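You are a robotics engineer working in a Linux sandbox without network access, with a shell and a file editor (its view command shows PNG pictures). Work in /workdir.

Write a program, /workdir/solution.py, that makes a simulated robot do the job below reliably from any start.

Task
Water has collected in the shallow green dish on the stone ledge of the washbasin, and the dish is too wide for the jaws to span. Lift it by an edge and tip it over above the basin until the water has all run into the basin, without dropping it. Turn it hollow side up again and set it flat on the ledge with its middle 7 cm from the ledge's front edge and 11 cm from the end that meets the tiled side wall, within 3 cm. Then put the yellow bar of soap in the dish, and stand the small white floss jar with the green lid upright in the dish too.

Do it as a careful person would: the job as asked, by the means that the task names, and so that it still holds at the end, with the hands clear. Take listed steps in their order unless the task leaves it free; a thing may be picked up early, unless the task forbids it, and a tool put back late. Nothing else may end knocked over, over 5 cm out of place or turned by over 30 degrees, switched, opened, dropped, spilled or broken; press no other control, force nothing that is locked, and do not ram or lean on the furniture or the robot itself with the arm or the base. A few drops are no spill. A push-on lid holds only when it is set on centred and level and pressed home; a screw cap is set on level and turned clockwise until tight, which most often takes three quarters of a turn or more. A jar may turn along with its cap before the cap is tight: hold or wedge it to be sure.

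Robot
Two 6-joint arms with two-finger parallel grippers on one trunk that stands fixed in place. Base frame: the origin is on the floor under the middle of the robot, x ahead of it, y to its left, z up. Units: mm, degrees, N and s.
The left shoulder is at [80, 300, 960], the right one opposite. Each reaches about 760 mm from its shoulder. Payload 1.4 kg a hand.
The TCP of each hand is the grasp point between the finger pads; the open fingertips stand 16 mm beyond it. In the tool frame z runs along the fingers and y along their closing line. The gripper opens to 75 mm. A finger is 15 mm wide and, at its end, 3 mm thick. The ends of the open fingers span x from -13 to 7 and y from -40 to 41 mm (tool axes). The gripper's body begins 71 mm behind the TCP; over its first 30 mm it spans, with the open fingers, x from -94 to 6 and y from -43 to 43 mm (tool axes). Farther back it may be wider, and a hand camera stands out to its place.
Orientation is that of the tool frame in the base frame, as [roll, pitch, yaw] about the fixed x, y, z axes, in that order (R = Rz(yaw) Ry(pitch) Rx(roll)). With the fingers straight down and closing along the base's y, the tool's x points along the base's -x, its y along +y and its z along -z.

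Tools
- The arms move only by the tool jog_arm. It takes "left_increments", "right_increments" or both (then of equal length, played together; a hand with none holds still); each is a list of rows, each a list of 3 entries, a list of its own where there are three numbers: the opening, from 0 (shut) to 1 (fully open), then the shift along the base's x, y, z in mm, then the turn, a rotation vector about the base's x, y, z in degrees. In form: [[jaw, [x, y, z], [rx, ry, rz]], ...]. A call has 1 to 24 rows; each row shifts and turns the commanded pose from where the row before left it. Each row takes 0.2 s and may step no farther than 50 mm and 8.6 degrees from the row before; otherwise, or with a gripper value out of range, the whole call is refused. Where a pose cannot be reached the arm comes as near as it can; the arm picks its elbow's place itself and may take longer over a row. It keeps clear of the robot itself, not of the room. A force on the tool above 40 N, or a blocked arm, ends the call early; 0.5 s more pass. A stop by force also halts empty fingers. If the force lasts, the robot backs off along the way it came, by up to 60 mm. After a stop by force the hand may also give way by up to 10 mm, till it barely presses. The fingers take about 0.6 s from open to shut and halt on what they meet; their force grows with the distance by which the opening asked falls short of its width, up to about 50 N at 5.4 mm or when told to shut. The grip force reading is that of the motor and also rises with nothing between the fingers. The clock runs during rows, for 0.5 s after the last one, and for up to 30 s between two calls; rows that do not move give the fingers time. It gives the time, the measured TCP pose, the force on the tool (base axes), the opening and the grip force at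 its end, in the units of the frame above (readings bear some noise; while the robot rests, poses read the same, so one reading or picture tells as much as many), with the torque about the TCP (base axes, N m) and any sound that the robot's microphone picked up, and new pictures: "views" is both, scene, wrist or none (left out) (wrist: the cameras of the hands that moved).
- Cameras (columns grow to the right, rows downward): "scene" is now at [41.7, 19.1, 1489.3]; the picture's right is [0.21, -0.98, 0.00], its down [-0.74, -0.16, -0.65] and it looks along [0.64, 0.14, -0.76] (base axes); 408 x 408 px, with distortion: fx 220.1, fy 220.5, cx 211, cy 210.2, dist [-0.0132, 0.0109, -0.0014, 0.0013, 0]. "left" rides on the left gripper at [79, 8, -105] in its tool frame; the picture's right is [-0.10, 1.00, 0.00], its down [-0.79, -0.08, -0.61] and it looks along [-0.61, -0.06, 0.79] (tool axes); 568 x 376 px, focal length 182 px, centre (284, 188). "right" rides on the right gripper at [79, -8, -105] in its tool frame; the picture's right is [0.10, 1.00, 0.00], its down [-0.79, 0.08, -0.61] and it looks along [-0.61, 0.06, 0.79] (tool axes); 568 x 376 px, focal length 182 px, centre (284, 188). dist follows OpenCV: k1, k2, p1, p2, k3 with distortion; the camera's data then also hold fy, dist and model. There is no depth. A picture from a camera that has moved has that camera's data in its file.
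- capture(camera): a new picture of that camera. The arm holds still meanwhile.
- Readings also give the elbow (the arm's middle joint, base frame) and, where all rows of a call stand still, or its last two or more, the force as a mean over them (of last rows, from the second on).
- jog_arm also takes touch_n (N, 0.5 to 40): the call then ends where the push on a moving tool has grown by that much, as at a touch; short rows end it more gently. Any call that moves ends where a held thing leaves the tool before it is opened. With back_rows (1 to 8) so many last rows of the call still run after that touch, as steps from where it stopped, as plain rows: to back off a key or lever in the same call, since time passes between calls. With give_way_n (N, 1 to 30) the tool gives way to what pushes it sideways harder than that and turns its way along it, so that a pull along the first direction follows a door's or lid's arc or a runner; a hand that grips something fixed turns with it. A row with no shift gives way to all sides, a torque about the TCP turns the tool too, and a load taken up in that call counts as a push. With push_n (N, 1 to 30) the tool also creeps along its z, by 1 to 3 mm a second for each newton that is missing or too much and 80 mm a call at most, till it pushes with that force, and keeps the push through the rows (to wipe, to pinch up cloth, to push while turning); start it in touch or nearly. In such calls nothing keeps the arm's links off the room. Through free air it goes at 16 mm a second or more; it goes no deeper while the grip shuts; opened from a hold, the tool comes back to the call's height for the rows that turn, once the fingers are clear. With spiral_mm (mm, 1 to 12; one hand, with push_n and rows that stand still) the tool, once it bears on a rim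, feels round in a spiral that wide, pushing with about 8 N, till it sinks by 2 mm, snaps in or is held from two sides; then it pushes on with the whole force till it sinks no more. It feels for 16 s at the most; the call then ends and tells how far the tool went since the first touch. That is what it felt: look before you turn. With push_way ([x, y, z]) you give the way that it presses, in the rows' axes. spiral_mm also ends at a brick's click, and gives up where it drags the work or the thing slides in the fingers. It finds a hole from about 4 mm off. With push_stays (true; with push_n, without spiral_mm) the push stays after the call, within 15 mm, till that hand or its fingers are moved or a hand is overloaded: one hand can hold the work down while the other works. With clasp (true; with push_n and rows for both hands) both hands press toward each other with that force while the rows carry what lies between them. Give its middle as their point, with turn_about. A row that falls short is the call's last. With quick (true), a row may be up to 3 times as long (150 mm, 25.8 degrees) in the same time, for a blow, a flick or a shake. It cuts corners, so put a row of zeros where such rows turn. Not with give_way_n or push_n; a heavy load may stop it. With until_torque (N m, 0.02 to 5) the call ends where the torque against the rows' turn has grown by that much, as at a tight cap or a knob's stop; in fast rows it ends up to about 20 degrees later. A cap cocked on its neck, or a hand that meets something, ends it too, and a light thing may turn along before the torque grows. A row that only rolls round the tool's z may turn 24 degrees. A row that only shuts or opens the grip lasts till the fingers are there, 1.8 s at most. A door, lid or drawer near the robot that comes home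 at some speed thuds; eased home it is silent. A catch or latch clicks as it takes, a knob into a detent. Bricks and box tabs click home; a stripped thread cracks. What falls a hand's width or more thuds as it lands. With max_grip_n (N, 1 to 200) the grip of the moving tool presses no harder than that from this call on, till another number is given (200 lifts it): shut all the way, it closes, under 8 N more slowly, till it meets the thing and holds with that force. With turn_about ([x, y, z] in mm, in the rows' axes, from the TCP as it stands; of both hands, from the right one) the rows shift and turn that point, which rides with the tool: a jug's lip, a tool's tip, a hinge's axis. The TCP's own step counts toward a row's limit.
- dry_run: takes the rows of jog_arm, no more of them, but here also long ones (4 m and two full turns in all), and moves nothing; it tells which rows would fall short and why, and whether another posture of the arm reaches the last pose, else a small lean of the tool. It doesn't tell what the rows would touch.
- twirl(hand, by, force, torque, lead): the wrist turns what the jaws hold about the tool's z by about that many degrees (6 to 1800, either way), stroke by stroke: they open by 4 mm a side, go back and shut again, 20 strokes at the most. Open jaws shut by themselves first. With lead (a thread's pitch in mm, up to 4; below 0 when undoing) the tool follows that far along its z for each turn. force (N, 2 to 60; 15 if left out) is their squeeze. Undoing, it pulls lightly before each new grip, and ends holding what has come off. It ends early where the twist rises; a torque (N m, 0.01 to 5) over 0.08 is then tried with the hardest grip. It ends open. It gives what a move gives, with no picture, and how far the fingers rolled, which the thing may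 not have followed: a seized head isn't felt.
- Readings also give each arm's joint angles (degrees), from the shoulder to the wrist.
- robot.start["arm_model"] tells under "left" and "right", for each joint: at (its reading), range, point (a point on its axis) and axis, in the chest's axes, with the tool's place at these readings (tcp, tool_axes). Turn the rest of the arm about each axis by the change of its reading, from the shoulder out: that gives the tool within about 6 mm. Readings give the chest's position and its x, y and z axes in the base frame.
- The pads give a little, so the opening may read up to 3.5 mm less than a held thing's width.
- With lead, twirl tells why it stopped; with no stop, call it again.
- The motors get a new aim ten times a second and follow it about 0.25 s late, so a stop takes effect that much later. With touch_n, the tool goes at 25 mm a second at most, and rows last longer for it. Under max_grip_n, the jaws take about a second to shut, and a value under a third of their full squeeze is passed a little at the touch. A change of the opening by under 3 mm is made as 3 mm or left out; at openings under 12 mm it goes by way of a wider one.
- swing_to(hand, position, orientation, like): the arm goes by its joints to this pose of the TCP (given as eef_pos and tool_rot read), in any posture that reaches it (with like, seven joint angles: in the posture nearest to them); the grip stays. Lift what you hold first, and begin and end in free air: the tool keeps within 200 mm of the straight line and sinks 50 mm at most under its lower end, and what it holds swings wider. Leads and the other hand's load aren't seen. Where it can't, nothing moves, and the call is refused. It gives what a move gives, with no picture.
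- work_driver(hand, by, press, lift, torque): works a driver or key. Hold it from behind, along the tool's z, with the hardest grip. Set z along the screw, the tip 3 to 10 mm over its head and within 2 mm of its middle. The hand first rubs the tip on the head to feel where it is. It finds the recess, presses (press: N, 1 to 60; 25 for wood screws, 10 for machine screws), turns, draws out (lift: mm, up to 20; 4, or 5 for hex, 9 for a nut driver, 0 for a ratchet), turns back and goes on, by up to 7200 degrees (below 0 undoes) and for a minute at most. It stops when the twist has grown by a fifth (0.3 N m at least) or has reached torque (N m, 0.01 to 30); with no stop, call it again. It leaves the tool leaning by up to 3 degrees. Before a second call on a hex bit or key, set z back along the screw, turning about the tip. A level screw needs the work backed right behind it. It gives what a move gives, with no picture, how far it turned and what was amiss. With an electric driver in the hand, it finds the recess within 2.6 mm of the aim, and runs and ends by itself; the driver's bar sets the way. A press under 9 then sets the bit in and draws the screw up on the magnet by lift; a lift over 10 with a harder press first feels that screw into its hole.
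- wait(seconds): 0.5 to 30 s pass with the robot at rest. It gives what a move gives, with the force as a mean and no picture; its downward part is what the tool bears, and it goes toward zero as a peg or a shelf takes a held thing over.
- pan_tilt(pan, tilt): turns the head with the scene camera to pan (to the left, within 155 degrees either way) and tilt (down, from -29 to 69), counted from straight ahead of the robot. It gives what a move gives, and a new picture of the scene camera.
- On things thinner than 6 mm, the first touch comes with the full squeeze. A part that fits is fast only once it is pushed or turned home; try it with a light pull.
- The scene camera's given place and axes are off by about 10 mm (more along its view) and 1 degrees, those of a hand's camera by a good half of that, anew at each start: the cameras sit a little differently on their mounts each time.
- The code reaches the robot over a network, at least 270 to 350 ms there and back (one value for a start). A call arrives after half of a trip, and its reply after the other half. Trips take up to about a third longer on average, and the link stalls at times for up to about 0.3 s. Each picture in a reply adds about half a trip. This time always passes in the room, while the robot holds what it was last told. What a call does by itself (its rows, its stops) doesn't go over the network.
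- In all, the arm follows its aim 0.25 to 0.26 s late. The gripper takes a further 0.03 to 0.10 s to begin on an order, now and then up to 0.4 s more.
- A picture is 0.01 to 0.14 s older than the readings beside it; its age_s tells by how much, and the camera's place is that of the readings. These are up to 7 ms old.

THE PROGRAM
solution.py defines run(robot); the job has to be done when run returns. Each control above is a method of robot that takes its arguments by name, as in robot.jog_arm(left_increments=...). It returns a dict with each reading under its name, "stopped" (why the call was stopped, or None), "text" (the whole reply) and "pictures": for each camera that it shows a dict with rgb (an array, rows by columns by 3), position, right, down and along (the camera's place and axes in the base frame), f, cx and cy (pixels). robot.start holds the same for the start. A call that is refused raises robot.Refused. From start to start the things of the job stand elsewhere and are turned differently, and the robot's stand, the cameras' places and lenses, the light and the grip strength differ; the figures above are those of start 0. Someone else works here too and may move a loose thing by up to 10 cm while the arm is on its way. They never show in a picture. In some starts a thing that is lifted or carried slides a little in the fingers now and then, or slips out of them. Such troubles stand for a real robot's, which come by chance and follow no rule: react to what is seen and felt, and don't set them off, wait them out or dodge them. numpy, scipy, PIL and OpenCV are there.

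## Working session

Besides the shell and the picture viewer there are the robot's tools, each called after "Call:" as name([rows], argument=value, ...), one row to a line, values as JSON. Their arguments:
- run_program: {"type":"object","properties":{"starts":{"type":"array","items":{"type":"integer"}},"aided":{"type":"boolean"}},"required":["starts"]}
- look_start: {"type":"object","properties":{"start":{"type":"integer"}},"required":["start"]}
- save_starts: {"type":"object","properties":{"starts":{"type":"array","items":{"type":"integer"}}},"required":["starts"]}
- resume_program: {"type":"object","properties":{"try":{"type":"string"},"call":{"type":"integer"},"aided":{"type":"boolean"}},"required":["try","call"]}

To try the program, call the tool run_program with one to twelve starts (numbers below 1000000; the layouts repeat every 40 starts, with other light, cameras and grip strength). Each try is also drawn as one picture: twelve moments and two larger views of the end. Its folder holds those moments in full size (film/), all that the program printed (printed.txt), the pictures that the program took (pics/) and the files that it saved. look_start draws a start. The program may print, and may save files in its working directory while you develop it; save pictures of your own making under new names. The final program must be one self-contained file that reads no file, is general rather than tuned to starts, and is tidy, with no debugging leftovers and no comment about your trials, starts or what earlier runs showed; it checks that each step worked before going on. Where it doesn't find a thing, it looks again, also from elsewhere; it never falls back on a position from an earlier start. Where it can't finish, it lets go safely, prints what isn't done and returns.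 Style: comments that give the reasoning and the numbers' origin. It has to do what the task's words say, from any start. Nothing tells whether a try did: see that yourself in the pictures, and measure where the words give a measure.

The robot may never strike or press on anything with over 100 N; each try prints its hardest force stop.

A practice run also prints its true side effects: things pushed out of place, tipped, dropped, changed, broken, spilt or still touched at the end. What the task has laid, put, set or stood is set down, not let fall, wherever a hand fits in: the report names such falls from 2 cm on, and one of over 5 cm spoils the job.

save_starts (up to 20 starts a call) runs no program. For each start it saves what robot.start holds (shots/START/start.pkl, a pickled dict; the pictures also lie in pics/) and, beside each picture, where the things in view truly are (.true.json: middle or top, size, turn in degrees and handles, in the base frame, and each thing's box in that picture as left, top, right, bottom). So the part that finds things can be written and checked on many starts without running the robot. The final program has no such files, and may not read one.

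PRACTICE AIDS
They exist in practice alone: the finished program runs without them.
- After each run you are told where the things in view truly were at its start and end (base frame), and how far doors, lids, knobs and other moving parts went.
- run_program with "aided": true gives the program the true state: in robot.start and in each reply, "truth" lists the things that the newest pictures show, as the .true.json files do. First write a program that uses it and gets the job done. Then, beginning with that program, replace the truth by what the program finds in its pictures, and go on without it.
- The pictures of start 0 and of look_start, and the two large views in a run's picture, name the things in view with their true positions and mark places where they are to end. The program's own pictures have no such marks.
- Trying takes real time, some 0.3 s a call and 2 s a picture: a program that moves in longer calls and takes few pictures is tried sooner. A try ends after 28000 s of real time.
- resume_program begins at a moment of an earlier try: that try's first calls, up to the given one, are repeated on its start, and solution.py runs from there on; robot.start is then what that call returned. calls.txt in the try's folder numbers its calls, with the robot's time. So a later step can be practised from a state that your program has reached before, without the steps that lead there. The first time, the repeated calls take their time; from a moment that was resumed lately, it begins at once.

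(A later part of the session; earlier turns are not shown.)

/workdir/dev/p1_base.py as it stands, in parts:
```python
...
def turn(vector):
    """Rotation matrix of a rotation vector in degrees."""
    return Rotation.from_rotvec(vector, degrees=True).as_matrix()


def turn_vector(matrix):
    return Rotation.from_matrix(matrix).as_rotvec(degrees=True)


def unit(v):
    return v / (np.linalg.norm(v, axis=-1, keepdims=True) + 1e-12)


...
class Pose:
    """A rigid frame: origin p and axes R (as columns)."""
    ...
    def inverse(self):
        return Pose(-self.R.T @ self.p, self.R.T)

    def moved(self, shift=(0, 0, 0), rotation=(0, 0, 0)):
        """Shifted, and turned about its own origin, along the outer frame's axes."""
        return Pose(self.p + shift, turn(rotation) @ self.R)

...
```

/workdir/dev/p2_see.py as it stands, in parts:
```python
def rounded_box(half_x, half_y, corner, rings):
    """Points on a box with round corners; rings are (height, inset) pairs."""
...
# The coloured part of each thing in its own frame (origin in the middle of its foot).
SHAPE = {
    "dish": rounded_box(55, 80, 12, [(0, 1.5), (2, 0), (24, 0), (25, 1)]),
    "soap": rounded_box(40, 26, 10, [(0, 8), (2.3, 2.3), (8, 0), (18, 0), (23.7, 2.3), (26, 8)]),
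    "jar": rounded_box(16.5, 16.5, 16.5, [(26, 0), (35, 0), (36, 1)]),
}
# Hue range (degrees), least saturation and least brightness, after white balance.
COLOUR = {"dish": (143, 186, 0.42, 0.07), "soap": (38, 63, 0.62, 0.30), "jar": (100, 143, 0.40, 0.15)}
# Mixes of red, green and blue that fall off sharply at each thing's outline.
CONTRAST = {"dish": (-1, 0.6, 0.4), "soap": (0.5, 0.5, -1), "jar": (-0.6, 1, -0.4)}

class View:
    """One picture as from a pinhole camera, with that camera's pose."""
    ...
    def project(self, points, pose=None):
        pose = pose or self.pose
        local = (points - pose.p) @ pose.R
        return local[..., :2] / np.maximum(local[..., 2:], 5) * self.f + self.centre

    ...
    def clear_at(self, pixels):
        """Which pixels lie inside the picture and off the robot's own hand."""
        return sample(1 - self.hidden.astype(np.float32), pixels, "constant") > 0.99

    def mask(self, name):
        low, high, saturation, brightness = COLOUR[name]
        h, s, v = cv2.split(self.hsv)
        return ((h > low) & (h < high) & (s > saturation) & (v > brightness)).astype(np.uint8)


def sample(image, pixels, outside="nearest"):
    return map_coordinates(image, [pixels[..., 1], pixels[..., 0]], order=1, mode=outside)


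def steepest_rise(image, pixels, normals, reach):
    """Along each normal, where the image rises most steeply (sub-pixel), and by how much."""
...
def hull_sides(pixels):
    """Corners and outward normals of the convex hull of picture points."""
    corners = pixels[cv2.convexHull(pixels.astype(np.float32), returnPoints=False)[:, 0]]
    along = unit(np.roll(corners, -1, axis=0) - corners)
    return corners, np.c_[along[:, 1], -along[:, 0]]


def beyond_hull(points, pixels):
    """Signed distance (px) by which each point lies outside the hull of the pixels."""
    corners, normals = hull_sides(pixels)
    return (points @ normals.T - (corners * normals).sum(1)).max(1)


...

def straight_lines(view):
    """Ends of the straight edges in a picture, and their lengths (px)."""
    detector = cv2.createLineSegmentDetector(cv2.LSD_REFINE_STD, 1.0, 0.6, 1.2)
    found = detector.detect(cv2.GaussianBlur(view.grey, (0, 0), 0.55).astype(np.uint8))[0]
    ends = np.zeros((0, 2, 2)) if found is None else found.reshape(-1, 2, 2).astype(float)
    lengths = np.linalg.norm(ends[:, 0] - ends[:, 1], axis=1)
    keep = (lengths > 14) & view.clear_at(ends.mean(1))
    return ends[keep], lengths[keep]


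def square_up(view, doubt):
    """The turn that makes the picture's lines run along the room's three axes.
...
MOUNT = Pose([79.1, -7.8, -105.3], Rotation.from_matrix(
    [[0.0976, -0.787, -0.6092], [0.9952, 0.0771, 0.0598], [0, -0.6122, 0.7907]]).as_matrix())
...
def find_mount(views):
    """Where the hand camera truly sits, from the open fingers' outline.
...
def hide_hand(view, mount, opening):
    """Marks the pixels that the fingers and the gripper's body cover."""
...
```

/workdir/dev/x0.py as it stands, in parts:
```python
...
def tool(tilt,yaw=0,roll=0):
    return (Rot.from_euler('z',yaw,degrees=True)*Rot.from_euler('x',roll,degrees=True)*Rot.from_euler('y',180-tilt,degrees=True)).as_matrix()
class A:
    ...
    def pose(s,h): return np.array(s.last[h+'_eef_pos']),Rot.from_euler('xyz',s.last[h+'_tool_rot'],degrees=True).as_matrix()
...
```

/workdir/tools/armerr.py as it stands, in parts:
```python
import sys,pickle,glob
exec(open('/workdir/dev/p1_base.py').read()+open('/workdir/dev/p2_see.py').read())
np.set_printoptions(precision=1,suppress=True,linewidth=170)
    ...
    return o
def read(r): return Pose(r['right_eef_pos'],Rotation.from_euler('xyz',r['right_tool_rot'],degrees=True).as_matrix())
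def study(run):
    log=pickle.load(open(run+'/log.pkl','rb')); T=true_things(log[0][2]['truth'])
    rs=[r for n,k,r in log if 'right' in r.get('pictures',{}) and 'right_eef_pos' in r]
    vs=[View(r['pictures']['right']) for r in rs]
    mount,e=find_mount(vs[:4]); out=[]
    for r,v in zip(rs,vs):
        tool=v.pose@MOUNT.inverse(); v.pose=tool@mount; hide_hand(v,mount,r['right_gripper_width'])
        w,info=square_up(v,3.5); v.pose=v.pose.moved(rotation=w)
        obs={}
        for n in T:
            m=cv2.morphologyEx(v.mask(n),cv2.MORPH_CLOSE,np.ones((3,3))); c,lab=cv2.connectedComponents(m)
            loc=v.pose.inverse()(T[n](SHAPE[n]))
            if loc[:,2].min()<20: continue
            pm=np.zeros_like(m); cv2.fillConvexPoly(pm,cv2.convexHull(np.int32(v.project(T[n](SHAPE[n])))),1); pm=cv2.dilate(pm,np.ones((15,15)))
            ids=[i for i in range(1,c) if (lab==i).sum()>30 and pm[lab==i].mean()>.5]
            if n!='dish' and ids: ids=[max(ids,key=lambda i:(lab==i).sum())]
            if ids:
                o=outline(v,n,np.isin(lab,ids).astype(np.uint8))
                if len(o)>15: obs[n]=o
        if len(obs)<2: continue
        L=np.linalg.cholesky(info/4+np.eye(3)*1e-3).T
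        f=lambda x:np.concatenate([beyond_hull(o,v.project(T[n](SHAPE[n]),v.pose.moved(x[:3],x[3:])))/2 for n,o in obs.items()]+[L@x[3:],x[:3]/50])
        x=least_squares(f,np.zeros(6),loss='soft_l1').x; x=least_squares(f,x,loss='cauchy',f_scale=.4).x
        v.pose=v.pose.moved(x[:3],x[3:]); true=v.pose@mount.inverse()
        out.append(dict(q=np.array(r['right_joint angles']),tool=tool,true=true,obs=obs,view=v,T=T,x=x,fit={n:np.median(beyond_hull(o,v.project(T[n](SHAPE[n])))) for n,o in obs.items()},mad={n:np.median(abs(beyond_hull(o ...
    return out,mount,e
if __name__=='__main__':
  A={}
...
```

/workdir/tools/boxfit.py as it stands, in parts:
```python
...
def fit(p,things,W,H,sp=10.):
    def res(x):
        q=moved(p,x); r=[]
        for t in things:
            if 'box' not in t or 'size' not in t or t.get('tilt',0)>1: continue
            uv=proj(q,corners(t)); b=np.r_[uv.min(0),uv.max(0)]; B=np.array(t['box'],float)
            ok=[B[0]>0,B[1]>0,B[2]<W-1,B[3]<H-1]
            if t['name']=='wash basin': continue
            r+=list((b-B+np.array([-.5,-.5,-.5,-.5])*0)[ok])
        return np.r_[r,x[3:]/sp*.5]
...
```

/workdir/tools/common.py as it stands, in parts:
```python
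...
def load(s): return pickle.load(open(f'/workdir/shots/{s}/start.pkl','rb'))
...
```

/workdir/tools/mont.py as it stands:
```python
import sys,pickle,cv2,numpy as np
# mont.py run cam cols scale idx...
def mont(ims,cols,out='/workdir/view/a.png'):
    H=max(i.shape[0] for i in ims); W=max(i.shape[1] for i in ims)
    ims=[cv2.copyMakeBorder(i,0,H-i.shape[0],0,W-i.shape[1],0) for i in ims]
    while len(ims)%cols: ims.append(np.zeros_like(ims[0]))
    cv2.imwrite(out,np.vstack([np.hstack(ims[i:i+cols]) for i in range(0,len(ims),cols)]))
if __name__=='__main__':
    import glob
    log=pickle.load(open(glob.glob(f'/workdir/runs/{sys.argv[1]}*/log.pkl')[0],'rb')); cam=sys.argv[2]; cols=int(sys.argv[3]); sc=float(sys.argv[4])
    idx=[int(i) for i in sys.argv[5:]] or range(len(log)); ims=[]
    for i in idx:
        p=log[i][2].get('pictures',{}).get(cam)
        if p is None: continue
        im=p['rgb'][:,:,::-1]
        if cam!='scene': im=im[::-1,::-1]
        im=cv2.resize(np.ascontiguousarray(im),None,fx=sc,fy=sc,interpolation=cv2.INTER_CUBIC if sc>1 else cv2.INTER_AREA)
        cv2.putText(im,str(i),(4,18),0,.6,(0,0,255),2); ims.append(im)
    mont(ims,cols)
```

```bash
cd /workdir; cat > /tmp/o.py <<'E'
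import sys; sys.path.insert(0,'/workdir/tools')
from armerr import *
from mont import mont
ims=[]
for run,idx in(('/workdir/runs/005_start6',[4,7]),('/workdir/runs/005_start10',[6])):
  out,mount,e=study(run)
  for i in idx:
    o=out[i]; v=o['view']
    for n in o['obs']:
        P=v.project(o['T'][n](SHAPE[n])); c=hull_sides(P)[0]; lo=np.int32(np.maximum(c.min(0)-8,0)); hi=np.int32(c.max(0)+8); S=min(560/(hi-lo)[0],330/(hi-lo)[1])
        im=cv2.resize(v.rgb[lo[1]:hi[1],lo[0]:hi[0],::-1].clip(0,255).astype(np.uint8),None,fx=S,fy=S,interpolation=cv2.INTER_CUBIC)
        cv2.polylines(im,[np.int32((c-lo+.5)*S*16)],True,(255,0,255),1,cv2.LINE_AA,4)
        for u in o['obs'][n]: cv2.circle(im,tuple(np.int32((u-lo+.5)*S)),1,(0,0,255),-1)
        ims.append(im[::-1,::-1].copy())
mont(ims,3)
E
python3 /tmp/o.py
```

```text
(no output)
```

View /workdir/view/a.png

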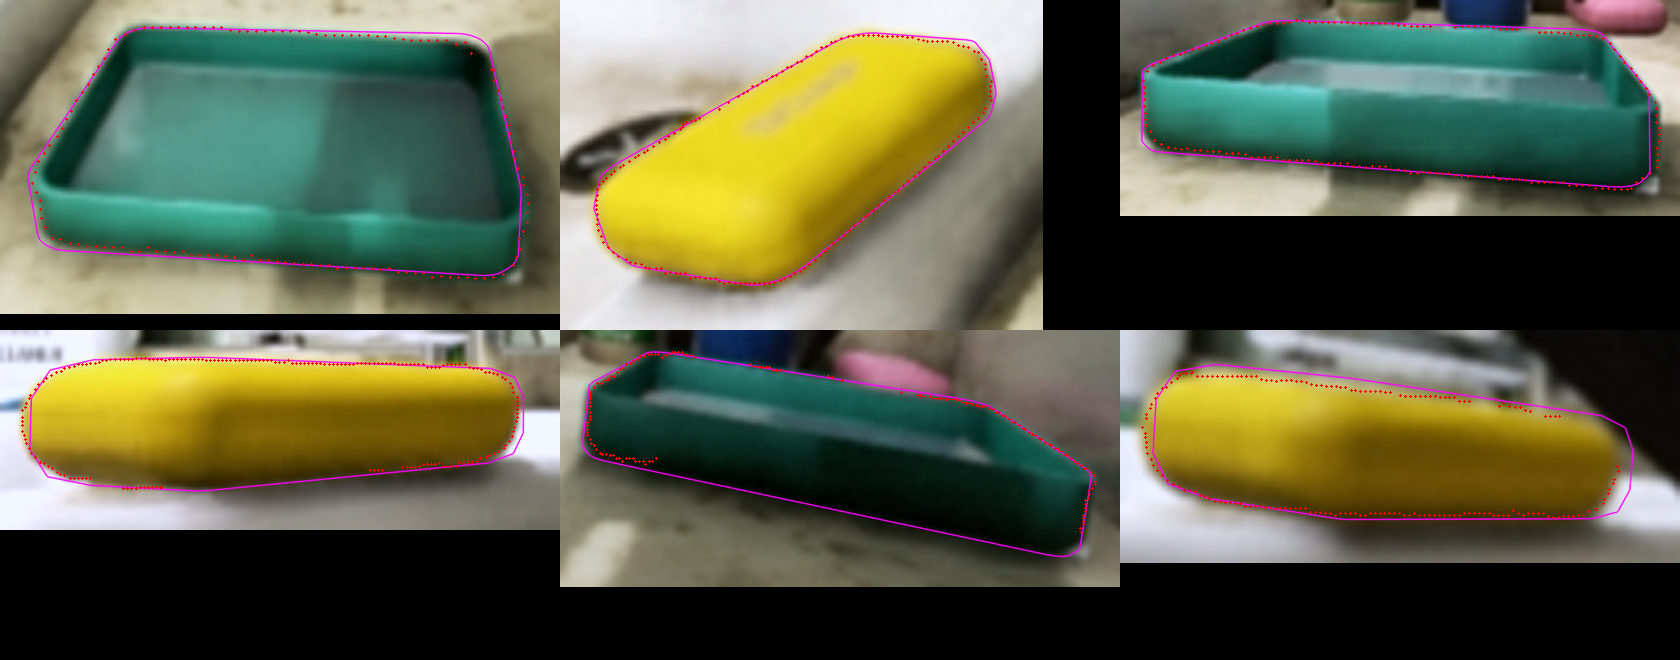

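```bash
cd /workdir; python3 - <<'E'
s=open('dev/p2_see.py').read()
s=s.replace('CONTRAST = {"dish": (-1, 0.6, 0.4), "soap": (0.5, 0.5, -1), "jar": (-0.6, 1, -0.4)}','CONTRAST = {"dish": (-1, 0.35, 0), "soap": (0.3, 0.3, -1), "jar": (-0.7, 0.7, -0.3)}')
s=s.replace('"dish": (143, 186, 0.42, 0.07)','"dish": (143, 186, 0.42, 0.04)')
s=s.replace('''def straight_lines(view):''','''def trace(view, name, pose, reach=2.5):
    """Outline points found along a thing's expected outline, and the share of it that they cover."""
    corners, normals = hull_sides(view.project(pose(SHAPE[name])))
    sides = np.roll(corners, -1, axis=0) - corners
    run = np.r_[0, np.cumsum(np.linalg.norm(sides, axis=1))]
    at = np.linspace(0, run[-1], int(np.clip(run[-1] / 1.5, 16, 160)), endpoint=False)
    k = np.searchsorted(run, at, side="right") - 1
    points, normals = corners[k] + unit(sides[k]) * (at - run[k])[:, None], normals[k]
    points, rise = steepest_rise(-view.rgb @ CONTRAST[name], points, normals, reach)
    own = sample(cv2.dilate(view.mask(name), np.ones((3, 3))).astype(np.float32), points - 2 * normals) > 0.5
    keep = own & (rise > 6) & view.clear_at(points + 3 * normals) & view.clear_at(points)
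    return points[keep], keep.mean()


def straight_lines(view):''')
open('dev/p2_see.py','w').write(s)
E
cat > tools/ba.py <<'E'
import sys; sys.path.insert(0,'/workdir/tools')
import armerr
from armerr import *
from scipy.optimize._numdiff import approx_derivative,group_columns
from scipy.sparse import lil_matrix
runs=['/workdir/runs/004_start0']+sorted(glob.glob('/workdir/runs/005*'))
V=[]; TT=[]
for k,run in enumerate(runs):
    out,mount,e=study(run); TT.append(out[0]['T'])
    for o in out:
        v=o['view']; v.pose=v.pose.moved(rotation=-o['x'][3:]); w,info=square_up(v,1.); v.man=v.pose.moved(rotation=w).R; v.L=np.linalg.cholesky(info/4+np.eye(3)*1e-3).T
        v.pose=v.pose.moved(rotation=o['x'][3:]); v.k=k; v.names=list(o['obs']); v.o=o; v.mount=mount; V.append(v)
def shapes(s):
    r=s[8]; q=[(r*(1-np.cos(a)),r*(1-np.sin(a))) for a in np.radians([0,30,60,90])]
    return dict(dish=rounded_box(s[0],s[1],s[3],[(0,s[13]),(2,0),(s[2]-1,0),(s[2],1)]),soap=rounded_box(s[4],s[5],s[7],q+[(s[6]-z,i) for z,i in q]),jar=rounded_box(s[9],s[9],s[9],[(s[10],0),(s[11]-1,0),(s[11],1)]))
S0=np.array([55,80,25,12,40,26,26,11,9,16.5,26,36,181.5,1.5]); SS=np.array([.3,.3,1,3,1,1,1,3,3,1,3,1,2,2])
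nS=len(S0); nR=len(runs)
def things(x,k):
    t=x[nS+9*k:nS+9*k+9].reshape(3,3); return {n:TT[k][n].moved(np.r_[t[i,:2],0],Z*t[i,2]) for i,n in enumerate(SHAPE)}
cam=lambda x,i:V[i].pose.moved(x[nS+9*nR+6*i:][:3],x[nS+9*nR+6*i:][3:6])
x=np.r_[S0,np.zeros(9*nR+6*len(V))]
for it in range(5):
    SHAPE.update(shapes(x))
    for i,v in enumerate(V):
        v.f=x[12]; v.pose=cam(x,i); x[nS+9*nR+6*i:][:6]=0; T=things(x,v.k); v.obs={n:trace(v,n,T[n],4 if it<2 else 2.5)[0] for n in v.names}
    def f(x,parts=False):
        sh=shapes(x); T=[things(x,k) for k in range(nR)]; r=[]
        for i,v in enumerate(V):
            v.f=x[12]; c=cam(x,i); r.append(np.concatenate([beyond_hull(o,v.project(T[v.k][n](sh[n]),c))/1. for n,o in v.obs.items()]+[v.L@turn_vector(c.R@v.man.T)]))
        r.append(np.r_[(x[:nS]-S0)/SS,x[nS:nS+9*nR]/.5,x[nS+9*nR:]/30])
        return r if parts else np.concatenate(r)
    P=f(x,True); sp=lil_matrix((sum(map(len,P)),len(x)),dtype=int); o=0; isedge=np.zeros(sp.shape[0],bool)
    for i,v in enumerate(V):
        n=len(P[i]); sp[o:o+n,:nS]=1; sp[o:o+n,nS+9*v.k:nS+9*v.k+9]=1; sp[o:o+n,nS+9*nR+6*i:nS+9*nR+6*i+6]=1; isedge[o:o+n-3]=True; o+=n
    for a in range(len(x)): sp[o+a,a]=1
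    sp=sp.tocsr(); gr=group_columns(sp)
    for _ in range(3):
        r=f(x); J=approx_derivative(f,x,sparsity=(sp,gr),method='2-point',abs_step=1e-3); w=np.where(isedge,1/(1+(r/.5)**2),1)
        x=x-np.linalg.solve((J.T@J.multiply(w[:,None])).toarray(),J.T@(w*r))
    print(it,np.median(abs(r[isedge])).round(3),x[:nS])
print(x[nS:nS+9*nR].reshape(nR,9))
d=np.array([turn_vector(cam(x,i).R@v.man.T) for i,v in enumerate(V)]); print('vs lines',d.mean(0).round(2).tolist(),d.std(0).round(2).tolist())
pickle.dump([dict(k=v.k,q=v.o['q'],tool=(v.o['tool'].p,v.o['tool'].R),true=((cam(x,i)@v.mount.inverse()).p,(cam(x,i)@v.mount.inverse()).R)) for i,v in enumerate(V)],open('/workdir/tools/ba.pkl','wb'))
E
time python3 tools/ba.py
```

```text
0 0.166 [ 54.3  79.8  23.2  12.1  39.2  25.5  24.9  10.5  10.1  16.   23.9  35.1 180.8   2.1]
1 0.152 [ 54.3  79.8  23.2  12.1  39.2  25.5  24.9  10.4  10.2  16.   23.9  35.1 180.8   2.2]
2 0.152 [ 54.3  79.8  23.2  12.   39.2  25.5  24.9  10.4  10.2  16.   24.   35.1 180.9   2.2]
3 0.152 [ 54.3  79.8  23.2  12.   39.2  25.5  24.9  10.4  10.2  16.   24.   35.1 180.9   2.2]
4 0.153 [ 54.3  79.8  23.2  12.   39.2  25.5  24.9  10.4  10.2  16.   24.   35.1 180.8   2.2]
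[[ 0.5 -0.2  0.  -0.4 -0.   0.1 -0.1  0.2 -0. ]
 [ 0.7 -1.4  0.1 -0.3  0.6  0.1 -0.5  0.8 -0. ]
 [ 0.4  0.1  0.  -0.7 -0.1 -0.   0.2 -0.   0. ]
 [ 0.8 -0.5  0.1 -0.5  0.2 -0.  -0.3  0.3  0. ]
 [ 0.8 -0.3 -0.  -0.8 -0.1 -0.   0.   0.4 -0.1]
 [ 0.8 -0.3  0.  -0.5  0.   0.3 -0.3  0.3  0. ]]
vs lines [0.05, 0.0, -0.01] [0.12, 0.09, 0.15]
real	0m38.801s
user	0m36.419s
sys	0m1.376s
```

```bash
cd /workdir; python3 - <<'E'
s=open('tools/ba.py').read()
s=s.replace("181.5,1.5]); SS=np.array([.3,.3,1,3,1,1,1,3,3,1,3,1,2,2])","181.5,1.5,.4,.4,.4,0]); SS=np.array([.1,.1,.2,3,.3,.3,.3,3,3,.5,3,.3,.01,2,1,1,1,1])")
s=s.replace("[(0,s[13]),(2,0),","[(s[17],s[13]),(s[17]+2,0),")
s=s.replace("c))/1. for n,o","c))+x[14+list(SHAPE).index(n)] for n,o").replace("x[:nS])\nprint","x[:nS].round(2).tolist())\nprint")
open('tools/ba.py','w').write(s)
E
python3 tools/ba.py | tail -9
cat > tools/errmodel.py <<'E'
import sys; sys.path.insert(0,'/workdir/tools')
from armerr import *
D=pickle.load(open('/workdir/tools/ba.pkl','rb'))
am=pickle.load(open('/workdir/shots/0/start.pkl','rb'))['arm_model']['right']
def axes(q):
    T=Pose([0,0,960]); out=[]
    for j in [0,1,3,4,5,6]:
        a=np.array(am['axis'][j]); p=np.array(am['point'][j]); out.append((T.R@a,T(p)))
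        R=turn(a*(q[j]-am['at'][j])); T=T@Pose(p-R@p,R)
    return out,T@Pose(am['tcp'],np.array(am['tool_axes']).T)
def basis(d,kind):
    ax,tcp=axes(d['q']); p,R=d['tool']; r=np.pi/180
    J=np.array([np.r_[np.cross(a,p-o)*r,a] for a,o in ax]).T
    cols=[]
    if 'j' in kind: cols.append(J)
    if 'r' in kind: cols.append(np.vstack([np.zeros((3,3)),R]))
    if 't' in kind: cols.append(np.vstack([R,np.zeros((3,3))]))
    if 'b' in kind: cols.append(np.vstack([np.eye(3),np.zeros((3,3))]))
    if 'g' in kind:
        pts=[(ax[2][1]+ax[1][1])/2,(ax[2][1]+ax[3][1])/2,ax[4][1],p-R[:,2]*90-R[:,0]*44]; ms=[1.5,1.,.6,.8]; first=[1,2,3,5]
        tau=np.array([sum(m*np.cross(P-o,-Z)@a for P,m,f0 in zip(pts,ms,first) if j<=f0) for j,(a,o) in enumerate(ax)])/100
        cols.append((J*tau)[:,1:4])
    return np.hstack(cols)
for k in range(6):
    dd=[d for d in D if d['k']==k]; y=np.array([np.r_[d['true'][0]-d['tool'][0],turn_vector(d['true'][1]@d['tool'][1].T)] for d in dd])
    print('run',k,'mean',y.mean(0),'sd',y.std(0),'fk err',np.mean([np.linalg.norm(axes(d['q'])[1].p-d['tool'][0]) for d in dd]).round(2))
    W=np.array([1,1,1,5,5,5.])
    for kind in ['j','jg','rtb','jrtb']:
        A=np.vstack([basis(d,kind)*W[:,None] for d in dd]); x=np.linalg.solve(A.T@A+np.eye(A.shape[1])*.05,A.T@(y*W).ravel()); res=(y*W).ravel()-A@x
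        print('   ',kind,(res.reshape(-1,6)/W).std(0).round(2).tolist(),x if kind in('j','jg') else '')
E
python3 tools/errmodel.py
```

```text
3 0.145 [54.98, 79.83, 24.45, 13.19, 39.71, 25.91, 25.93, 10.96, 10.94, 16.25, 24.39, 35.97, 181.5, 1.68, 0.28, 0.37, 0.4, 1.94]
4 0.144 [54.98, 79.84, 24.45, 13.18, 39.71, 25.91, 25.93, 10.96, 10.93, 16.25, 24.39, 35.97, 181.5, 1.68, 0.28, 0.37, 0.4, 1.94]
[[-0.1 -0.3  0.1  0.1  0.2  0.1 -0.   0.  -0. ]
 [ 0.2 -1.1  0.1  0.2  0.6  0.  -0.4  0.5  0. ]
 [-0.3  0.4  0.1 -0.2 -0.2 -0.   0.5 -0.3 -0. ]
 [ 0.  -0.3  0.2  0.   0.1 -0.  -0.1  0.2  0.1]
 [ 0.5 -0.2  0.  -0.6 -0.  -0.1  0.1  0.2 -0. ]
 [ 0.2 -0.3  0.1 -0.   0.1  0.3 -0.2  0.2  0. ]]
vs lines [0.01, -0.01, 0.01] [0.11, 0.1, 0.15]
run 0 mean [-0.4 -1.1 -1.1 -0.8  0.2  0.3] sd [0.8 1.  0.9 0.3 0.2 0.2] fk err 0.6
    j [0.81, 0.99, 0.69, 0.15, 0.18, 0.18] [ 0.   0.2 -0.2  0.4  0.3 -0.6]
    jg [0.36, 0.93, 0.37, 0.15, 0.12, 0.18] [ 0.   0.1 -0.8  0.   0.3 -0.6  0.   0.1  0.3]
    rtb [0.68, 1.01, 0.77, 0.16, 0.18, 0.2] 
    jrtb [0.62, 0.87, 0.71, 0.16, 0.16, 0.16] 
run 1 mean [-1.6 -0.8  2.8 -0.8 -1.1  2.7] sd [1.1 1.1 0.3 0.9 0.7 0.8] fk err 0.69
    j [0.61, 1.04, 1.13, 0.16, 0.21, 0.19] [-0.  -1.1  1.4 -1.2 -0.7 -3.2]
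    jg [0.68, 1.05, 0.6, 0.15, 0.19, 0.19] [-0.  -2.5  1.8 -1.3 -0.7 -3.2  0.1 -0.1  0. ]
    rtb [0.99, 0.95, 0.39, 0.22, 0.22, 0.33] 
    jrtb [0.52, 1.06, 0.48, 0.16, 0.19, 0.14] 
run 2 mean [-0.4 -2.8 -6.5  0.3  2.4 -2. ] sd [2.7 3.1 3.2 0.8 0.8 0.5] fk err 1.08
    j [1.79, 2.49, 2.99, 0.39, 0.67, 0.16] [-0.4  1.9 -2.8  3.2 -0.1  2.2]
    jg [2.03, 2.55, 2.37, 0.32, 0.49, 0.16] [-0.4 -2.   6.   2.5 -0.1  2.2  0.3 -1.6  0.7]
    rtb [2.59, 2.59, 3.12, 0.4, 0.7, 0.54] 
    jrtb [1.76, 2.54, 2.77, 0.35, 0.68, 0.18] 
run 3 mean [ 1.8 -4.3 -8.5 -1.6  3.2 -3.3] sd [2.1 2.9 4.7 1.1 0.9 0.4] fk err 0.58
    j [1.92, 2.43, 2.03, 0.29, 0.23, 0.27] [-0.1  3.  -4.3  4.9  1.9  2.9]
    jg [1.76, 2.47, 1.39, 0.33, 0.2, 0.27] [-0.1  4.3 -4.3  4.2  1.9  2.9 -0.1 -0.   0.7]
    rtb [2.42, 1.88, 2.01, 0.41, 0.65, 0.94] 
    jrtb [0.77, 1.33, 0.73, 0.22, 0.16, 0.27] 
run 4 mean [ 1.7 -6.2 -8.9  0.3  3.3  0.2] sd [3.  3.3 3.9 0.9 0.3 0.8] fk err 0.9
    j [1.71, 2.11, 1.62, 0.22, 0.29, 0.27] [-1.4  2.1 -2.8  3.5 -2.5 -0.2]
    jg [1.21, 2.15, 1.28, 0.3, 0.14, 0.27] [-1.4  3.  -3.4  2.7 -2.5 -0.2 -0.1  0.1  0.8]
    rtb [3.27, 2.93, 2.01, 0.91, 0.85, 0.71] 
    jrtb [1.07, 1.48, 1.02, 0.19, 0.21, 0.22] 
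run 5 mean [-5.6  3.7  7.2  3.6 -1.8 -2.7] sd [4.8 3.9 4.9 1.  1.5 1.1] fk err 0.91
    j [3.01, 2.13, 5.02, 0.58, 0.68, 0.21] [ 0.3 -3.3  5.3 -4.7 -0.1  4.2]
    jg [1.65, 2.14, 3.94, 0.38, 0.53, 0.21] [ 0.3 -2.3 -3.5 -5.3 -0.1  4.2 -0.1  1.6  0.4]
    rtb [4.26, 2.75, 4.49, 0.73, 0.84, 0.98] 
    jrtb [2.51, 2.24, 3.92, 0.58, 0.68, 0.23] 
```

```bash
cd /workdir; python3 - <<'E'
s=open('dev/p2_see.py').read()
a=s.index('SHAPE = {'); b=s.index('# Hue range')
s=s[:a]+'''SHAPE = {
    "dish": rounded_box(55, 80, 13, [(2, 1.7), (4, 0), (23.5, 0), (24.5, 1)]),
    "soap": rounded_box(39.8, 26, 11, [(0, 11), (1.5, 5.5), (5.5, 1.5), (11, 0),
                                       (15, 0), (20.5, 1.5), (24.5, 5.5), (26, 11)]),
    "jar": rounded_box(16.3, 16.3, 16.3, [(24.4, 0), (35, 0), (36, 1)]),
}
EDGE_BIAS = 0.35  # px by which blur puts a coloured outline inside the true one
'''+s[b:]
s=s.replace("    return points[keep], keep.mean()","    return (points + EDGE_BIAS * normals)[keep], keep.mean()")
open('dev/p2_see.py','w').write(s)
E
cat > tools/ortho.py <<'E'
import sys; sys.path.insert(0,'/workdir/tools')
from armerr import *
from mont import mont
B=pickle.load(open('/workdir/tools/ba.pkl','rb')); runs=['/workdir/runs/004_start0']+sorted(glob.glob('/workdir/runs/005*'))
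V=[]
for k,run in enumerate(runs):
    log=pickle.load(open(run+'/log.pkl','rb')); o=np.array([t for t in log[0][2]['truth'] if t['name']=='wash basin'][0]['centre'])-[713,243,615]+[560,-280,0]
    rs=[r for n,_,r in log if 'right' in r.get('pictures',{}) and 'right_eef_pos' in r]; vs=[View(r['pictures']['right']) for r in rs]; mount,e=find_mount(vs[:4])
    for r,v in zip(rs,vs):
        for b in B:
            if b['k']==k and np.allclose(b['q'],r['right_joint angles']) and np.allclose((v.pose@MOUNT.inverse()).p,b['tool'][0],atol=.01):
                v.pose=(Pose(*b['true'])@mount).moved(-o); hide_hand(v,mount,r['right_gripper_width']); v.hidden[290:,130:400]=1; V.append(v); break
print(len(V))
def ortho(o,a,b,ra,rb,S=1.5):
    A,Bb=np.meshgrid(np.arange(ra[0],ra[1],np.sign(ra[1]-ra[0])/S),np.arange(rb[0],rb[1],np.sign(rb[1]-rb[0])/S)); P=np.array(o)+A[...,None]*a+Bb[...,None]*b; acc=[]
    for v in V:
        if abs((v.pose.p-o)@np.cross(a,b))<60: continue
        u=v.project(P).astype(np.float32); im=cv2.remap(v.rgb,u[...,0],u[...,1],cv2.INTER_LINEAR); ok=cv2.remap(1-v.hidden,u[...,0],u[...,1],cv2.INTER_NEAREST)>0; ok&=((P-v.pose.p)@v.pose.R[:,2])>30
        im[~ok]=np.nan; acc.append(im.astype(np.float16))
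    im=np.nan_to_num(np.nanmean(np.array(acc),0,dtype=np.float32)).clip(0,255).astype(np.uint8)[:,:,::-1].copy()
    for t in range(-1000,1200,20):
        x=int(abs(t-ra[0])*S); y=int(abs(t-rb[0])*S); big=t%100==0
        if min(ra)<=t<=max(ra): cv2.line(im,(x,0),(x,12 if big else 5),(0,0,255)); big and cv2.putText(im,str(t),(x-10,24),0,.4,(0,0,255))
        if min(rb)<=t<=max(rb): cv2.line(im,(0,y),(12 if big else 5,y),(0,0,255)); big and cv2.putText(im,str(t),(14,y+4),0,.4,(0,0,255))
    return im
if __name__=='__main__':
    V=V[::2]
    mont([ortho([0,0,800],Y,X,(800,240),(400,-140),1.25),ortho([0,0,748],Y,X,(500,-60),(400,-140),1.25),ortho([0,0,0],Y,Z,(500,-60),(820,560),1.25),ortho([-100,0,0],Y,Z,(800,240),(820,560),1.25)],2)
E
python3 tools/ortho.py 2>&1 | tail -1
```

```text
94
```

View /workdir/view/a.png

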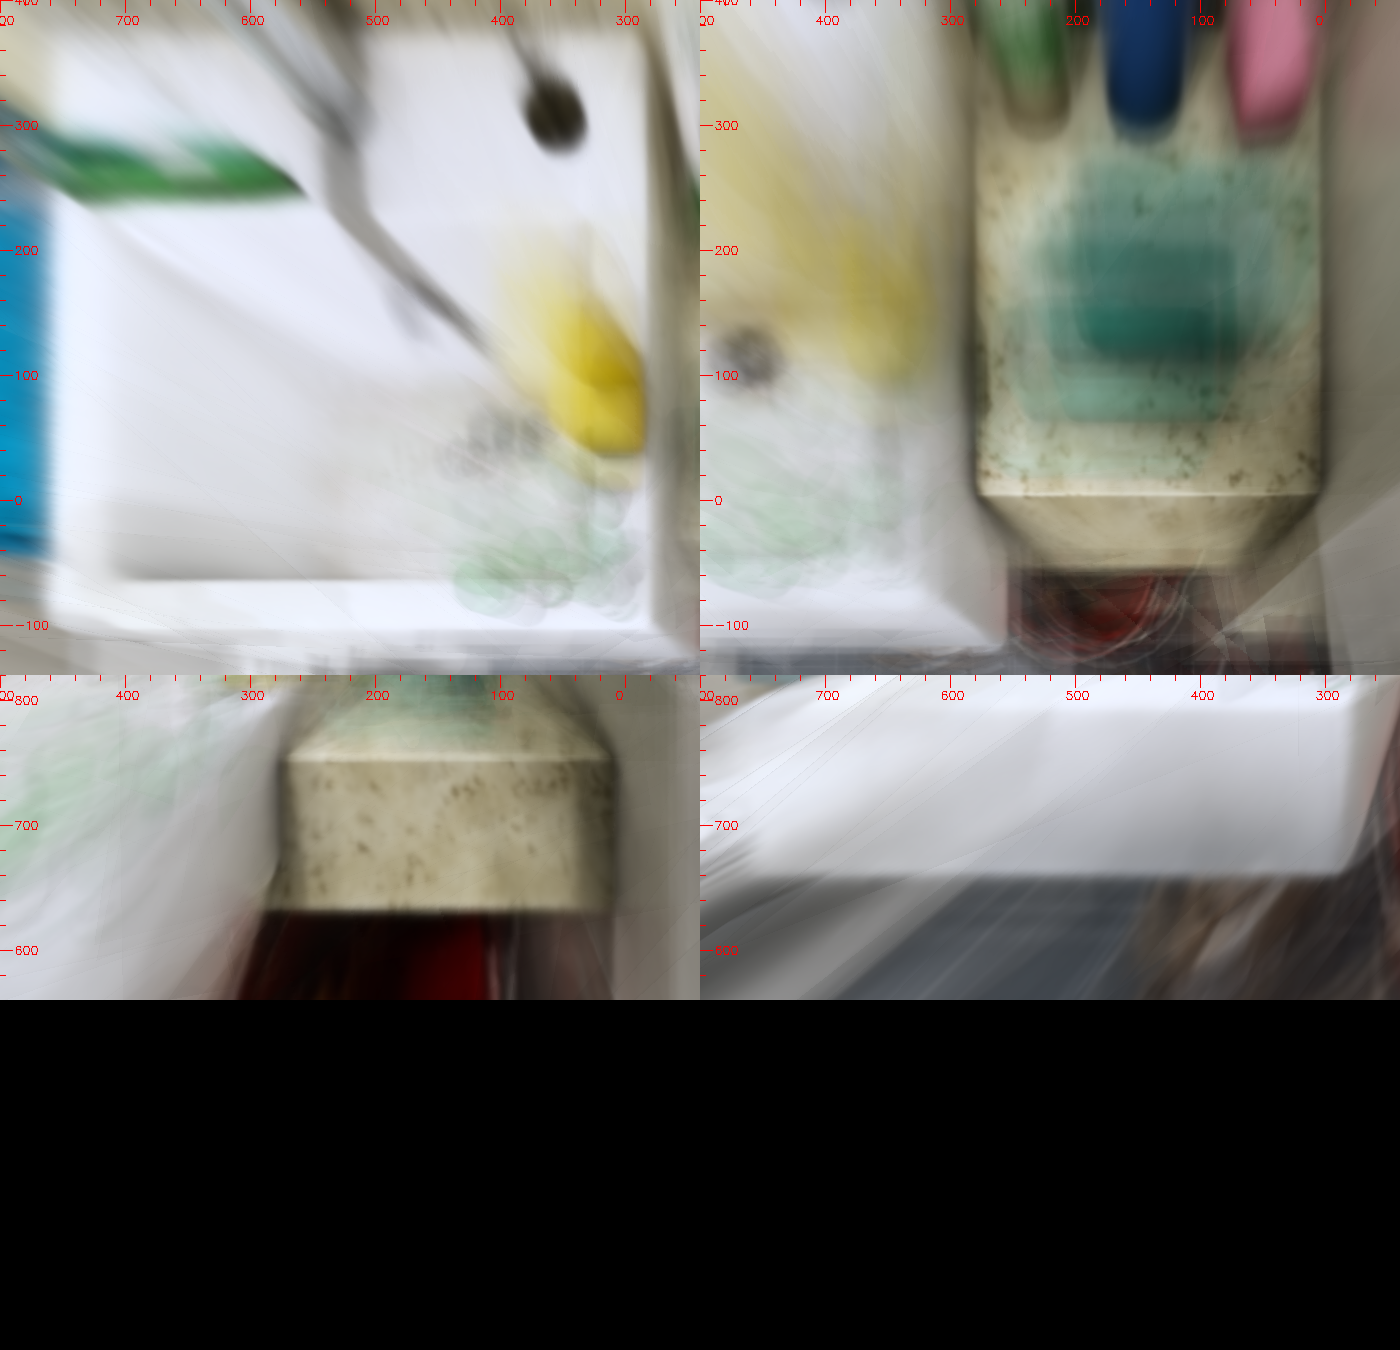

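```bash
cd /workdir; cat > dev/p3_kin.py <<'E'
class Linkage:
    """The right arm's geometry, taken from the robot's own arm model.

    Joints: swing, shoulder, elbow, wrist pitch, wrist yaw, roll. The middle three
    turn in one vertical plane, which makes the inverse a closed formula.
    """

    USED = [0, 1, 3, 4, 5, 6]  # the readings list a seventh joint that this arm lacks

    def __init__(self, start):
        model = start["arm_model"]["right"]
        chest = Pose(start["chest position"], np.array(start["chest axes"]).T)
        self.at = np.array(model["at"])[self.USED]
        self.range = np.array(model["range"])[self.USED]
        self.points = chest(np.array(model["point"])[self.USED])
        self.axes = unit(np.array(model["axis"])[self.USED] @ chest.R.T)
        self.tool = chest @ Pose(model["tcp"], Rotation.from_matrix(np.array(model["tool_axes"]).T).as_matrix())
        hub, shoulder, elbow, wrist, yaw, roll = self.points
        self.upper, self.fore = np.linalg.norm(elbow - shoulder), np.linalg.norm(wrist - elbow)
        self.offset = np.linalg.norm((shoulder - hub)[:2])
        cross = roll + self.axes[5] * ((yaw - roll) @ self.axes[5])  # where the last two axes meet
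        self.cross, self.link = self.tool.inverse()(cross), np.linalg.norm(cross - wrist)
        self.zero = 0
        self.zero = self.at - self.solve(self.tool)[0]

    def solve(self, pose):
        """Joint angles for a tool pose, the reach to spare (mm) and points along the arm."""
        hub, cross, z = self.points[0], pose(self.cross), pose.R[:, 2]
        out = unit((cross - hub) * [1, 1, 0])
        side = np.cross(Z, out)
        link = unit(z - side * (z @ side))
        shoulder = np.r_[hub[:2], self.points[1, 2]] + self.offset * out
        wrist = cross - self.link * link
        span = np.linalg.norm(wrist - shoulder)
        a, b = self.upper, self.fore
        chord = np.arctan2((wrist - shoulder) @ out, (wrist - shoulder)[2])
        upper = chord - np.arccos(np.clip((a * a + span ** 2 - b * b) / (2 * a * span), -1, 1))
        fore = chord + np.arccos(np.clip((b * b + span ** 2 - a * a) / (2 * b * span), -1, 1))
        pitch = np.arctan2(link @ out, link[2]) % (2 * np.pi)
        under = np.cross(side, link)
        angles = np.degrees([np.arctan2(out[1], out[0]), upper, fore - upper, pitch - fore, -np.arcsin(z @ side),
                             np.arctan2(-pose.R[:, 1] @ under, pose.R[:, 0] @ under) * -1])
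        elbow = shoulder + a * (np.sin(upper) * out + np.cos(upper) * Z)
        return angles + self.zero, a + b - span, (elbow, wrist, cross)

    def forward(self, angles):
        frame = Pose()
        for axis, point, change in zip(self.axes, self.points, angles - self.at):
            R = turn(axis * change)
            frame = frame @ Pose(point - R @ point, R)
        return frame @ self.tool

    def jacobian(self, angles):
        """Shift (mm) and turn (degrees) of the tool per degree of each joint."""
        here = self.forward(angles)
        there = [self.forward(angles + 0.01 * step) for step in np.eye(6)]
        return np.array([np.r_[t.p - here.p, turn_vector(t.R @ here.R.T)] for t in there]).T / 0.01


E
cat > tools/lag.py <<'E'
import sys; sys.path.insert(0,'/workdir/tools')
from armerr import *
exec(open('/workdir/dev/p3_kin.py').read())
rows=[]
for run in ['004_start0','005_start13','005_start2','005_start10']:
    log=pickle.load(open(f'/workdir/runs/{run}/log.pkl','rb')); K=Linkage(log[0][2]); cmd=read(log[0][2]); E=[]
    for n,k,r in log[1:]:
        if n!='jog_arm' or 'right_increments' not in k: continue
        path=[cmd]
        for j,s,w in k['right_increments']:
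            if np.any(s) or np.any(w): cmd=cmd.moved(s,w); path.append(cmd)
        if len(path)<2: continue
        q=np.array(r['right_joint angles'])[K.USED]; E.append(K.solve(read(r))[0]-q)
        Q=np.array([K.solve(p)[0] for p in path]); rows.append((run,Q[-1]-K.solve(read(r))[0],Q[-1]-Q[-2],Q[-1]-Q[0],q))
    print(run,'ik err',np.abs(E).max(0),K.upper,K.fore,K.link,K.cross,K.offset,K.zero, np.linalg.norm(K.forward(K.solve(cmd)[0]).p-cmd.p))
import matplotlib; matplotlib.use('Agg'); import matplotlib.pyplot as plt
fig,ax=plt.subplots(2,3,figsize=(13,6))
for j in range(6):
    for run in sorted(set(r[0] for r in rows)):
        R=[r for r in rows if r[0]==run]; ax.flat[j].plot([np.clip(r[2][j]*2,-6,6) for r in R],[r[1][j] for r in R],'o',ms=4)
    ax.flat[j].grid(); ax.flat[j].set_title(f'j{j+1}: cmd-measured vs last step')
plt.tight_layout(); plt.savefig('/workdir/view/a.png',dpi=80)
E
python3 tools/lag.py
```

```text
004_start0 ik err [  0.1   0.1   0.1   0.2   0.1 158.8] 264.03505449087623 252.16353820487217 74.03848487770901 [ -44.     0.1 -166.3] 20.000249998437518 [ -0.   -0.   13.8 -13.8  90.   -0.5] 86.56358032234098
005_start13 ik err [  0.1   0.1   0.2   0.2   0.1 199.6] 264.0382548041099 252.25839926551504 74.01053477245111 [ -44.     0.  -166.4] 20.000249998437518 [  0.    0.   13.8 -13.8  90.   -0.6] 20.500313939997373
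005_start2 ik err [  0.1   0.1   0.2   0.2   0.1 200.1] 263.9800560648475 252.15661799762475 73.98962666707831 [ -44.     0.  -166.4] 20.00024999843751 [ -0.   -0.   13.8 -13.8  90.   -0.5] 20.5018057415091
005_start10 ik err [  0.1   0.1   0.2   0.2   0.1 200. ] 264.02124914483693 252.2793887736372 73.92788786920454 [ -44.     0.  -166.4] 20.000249998437525 [ -0.    0.   13.7 -13.8  90.   -0.4] 12.700442075265835Traceback (most recent call last):
  File "/workdir/tools/lag.py", line 16, in <module>
    import matplotlib; matplotlib.use('Agg'); import matplotlib.pyplot as plt
    ^^^^^^^^^^^^^^^^^
ModuleNotFoundError: No module named 'matplotlib'
```

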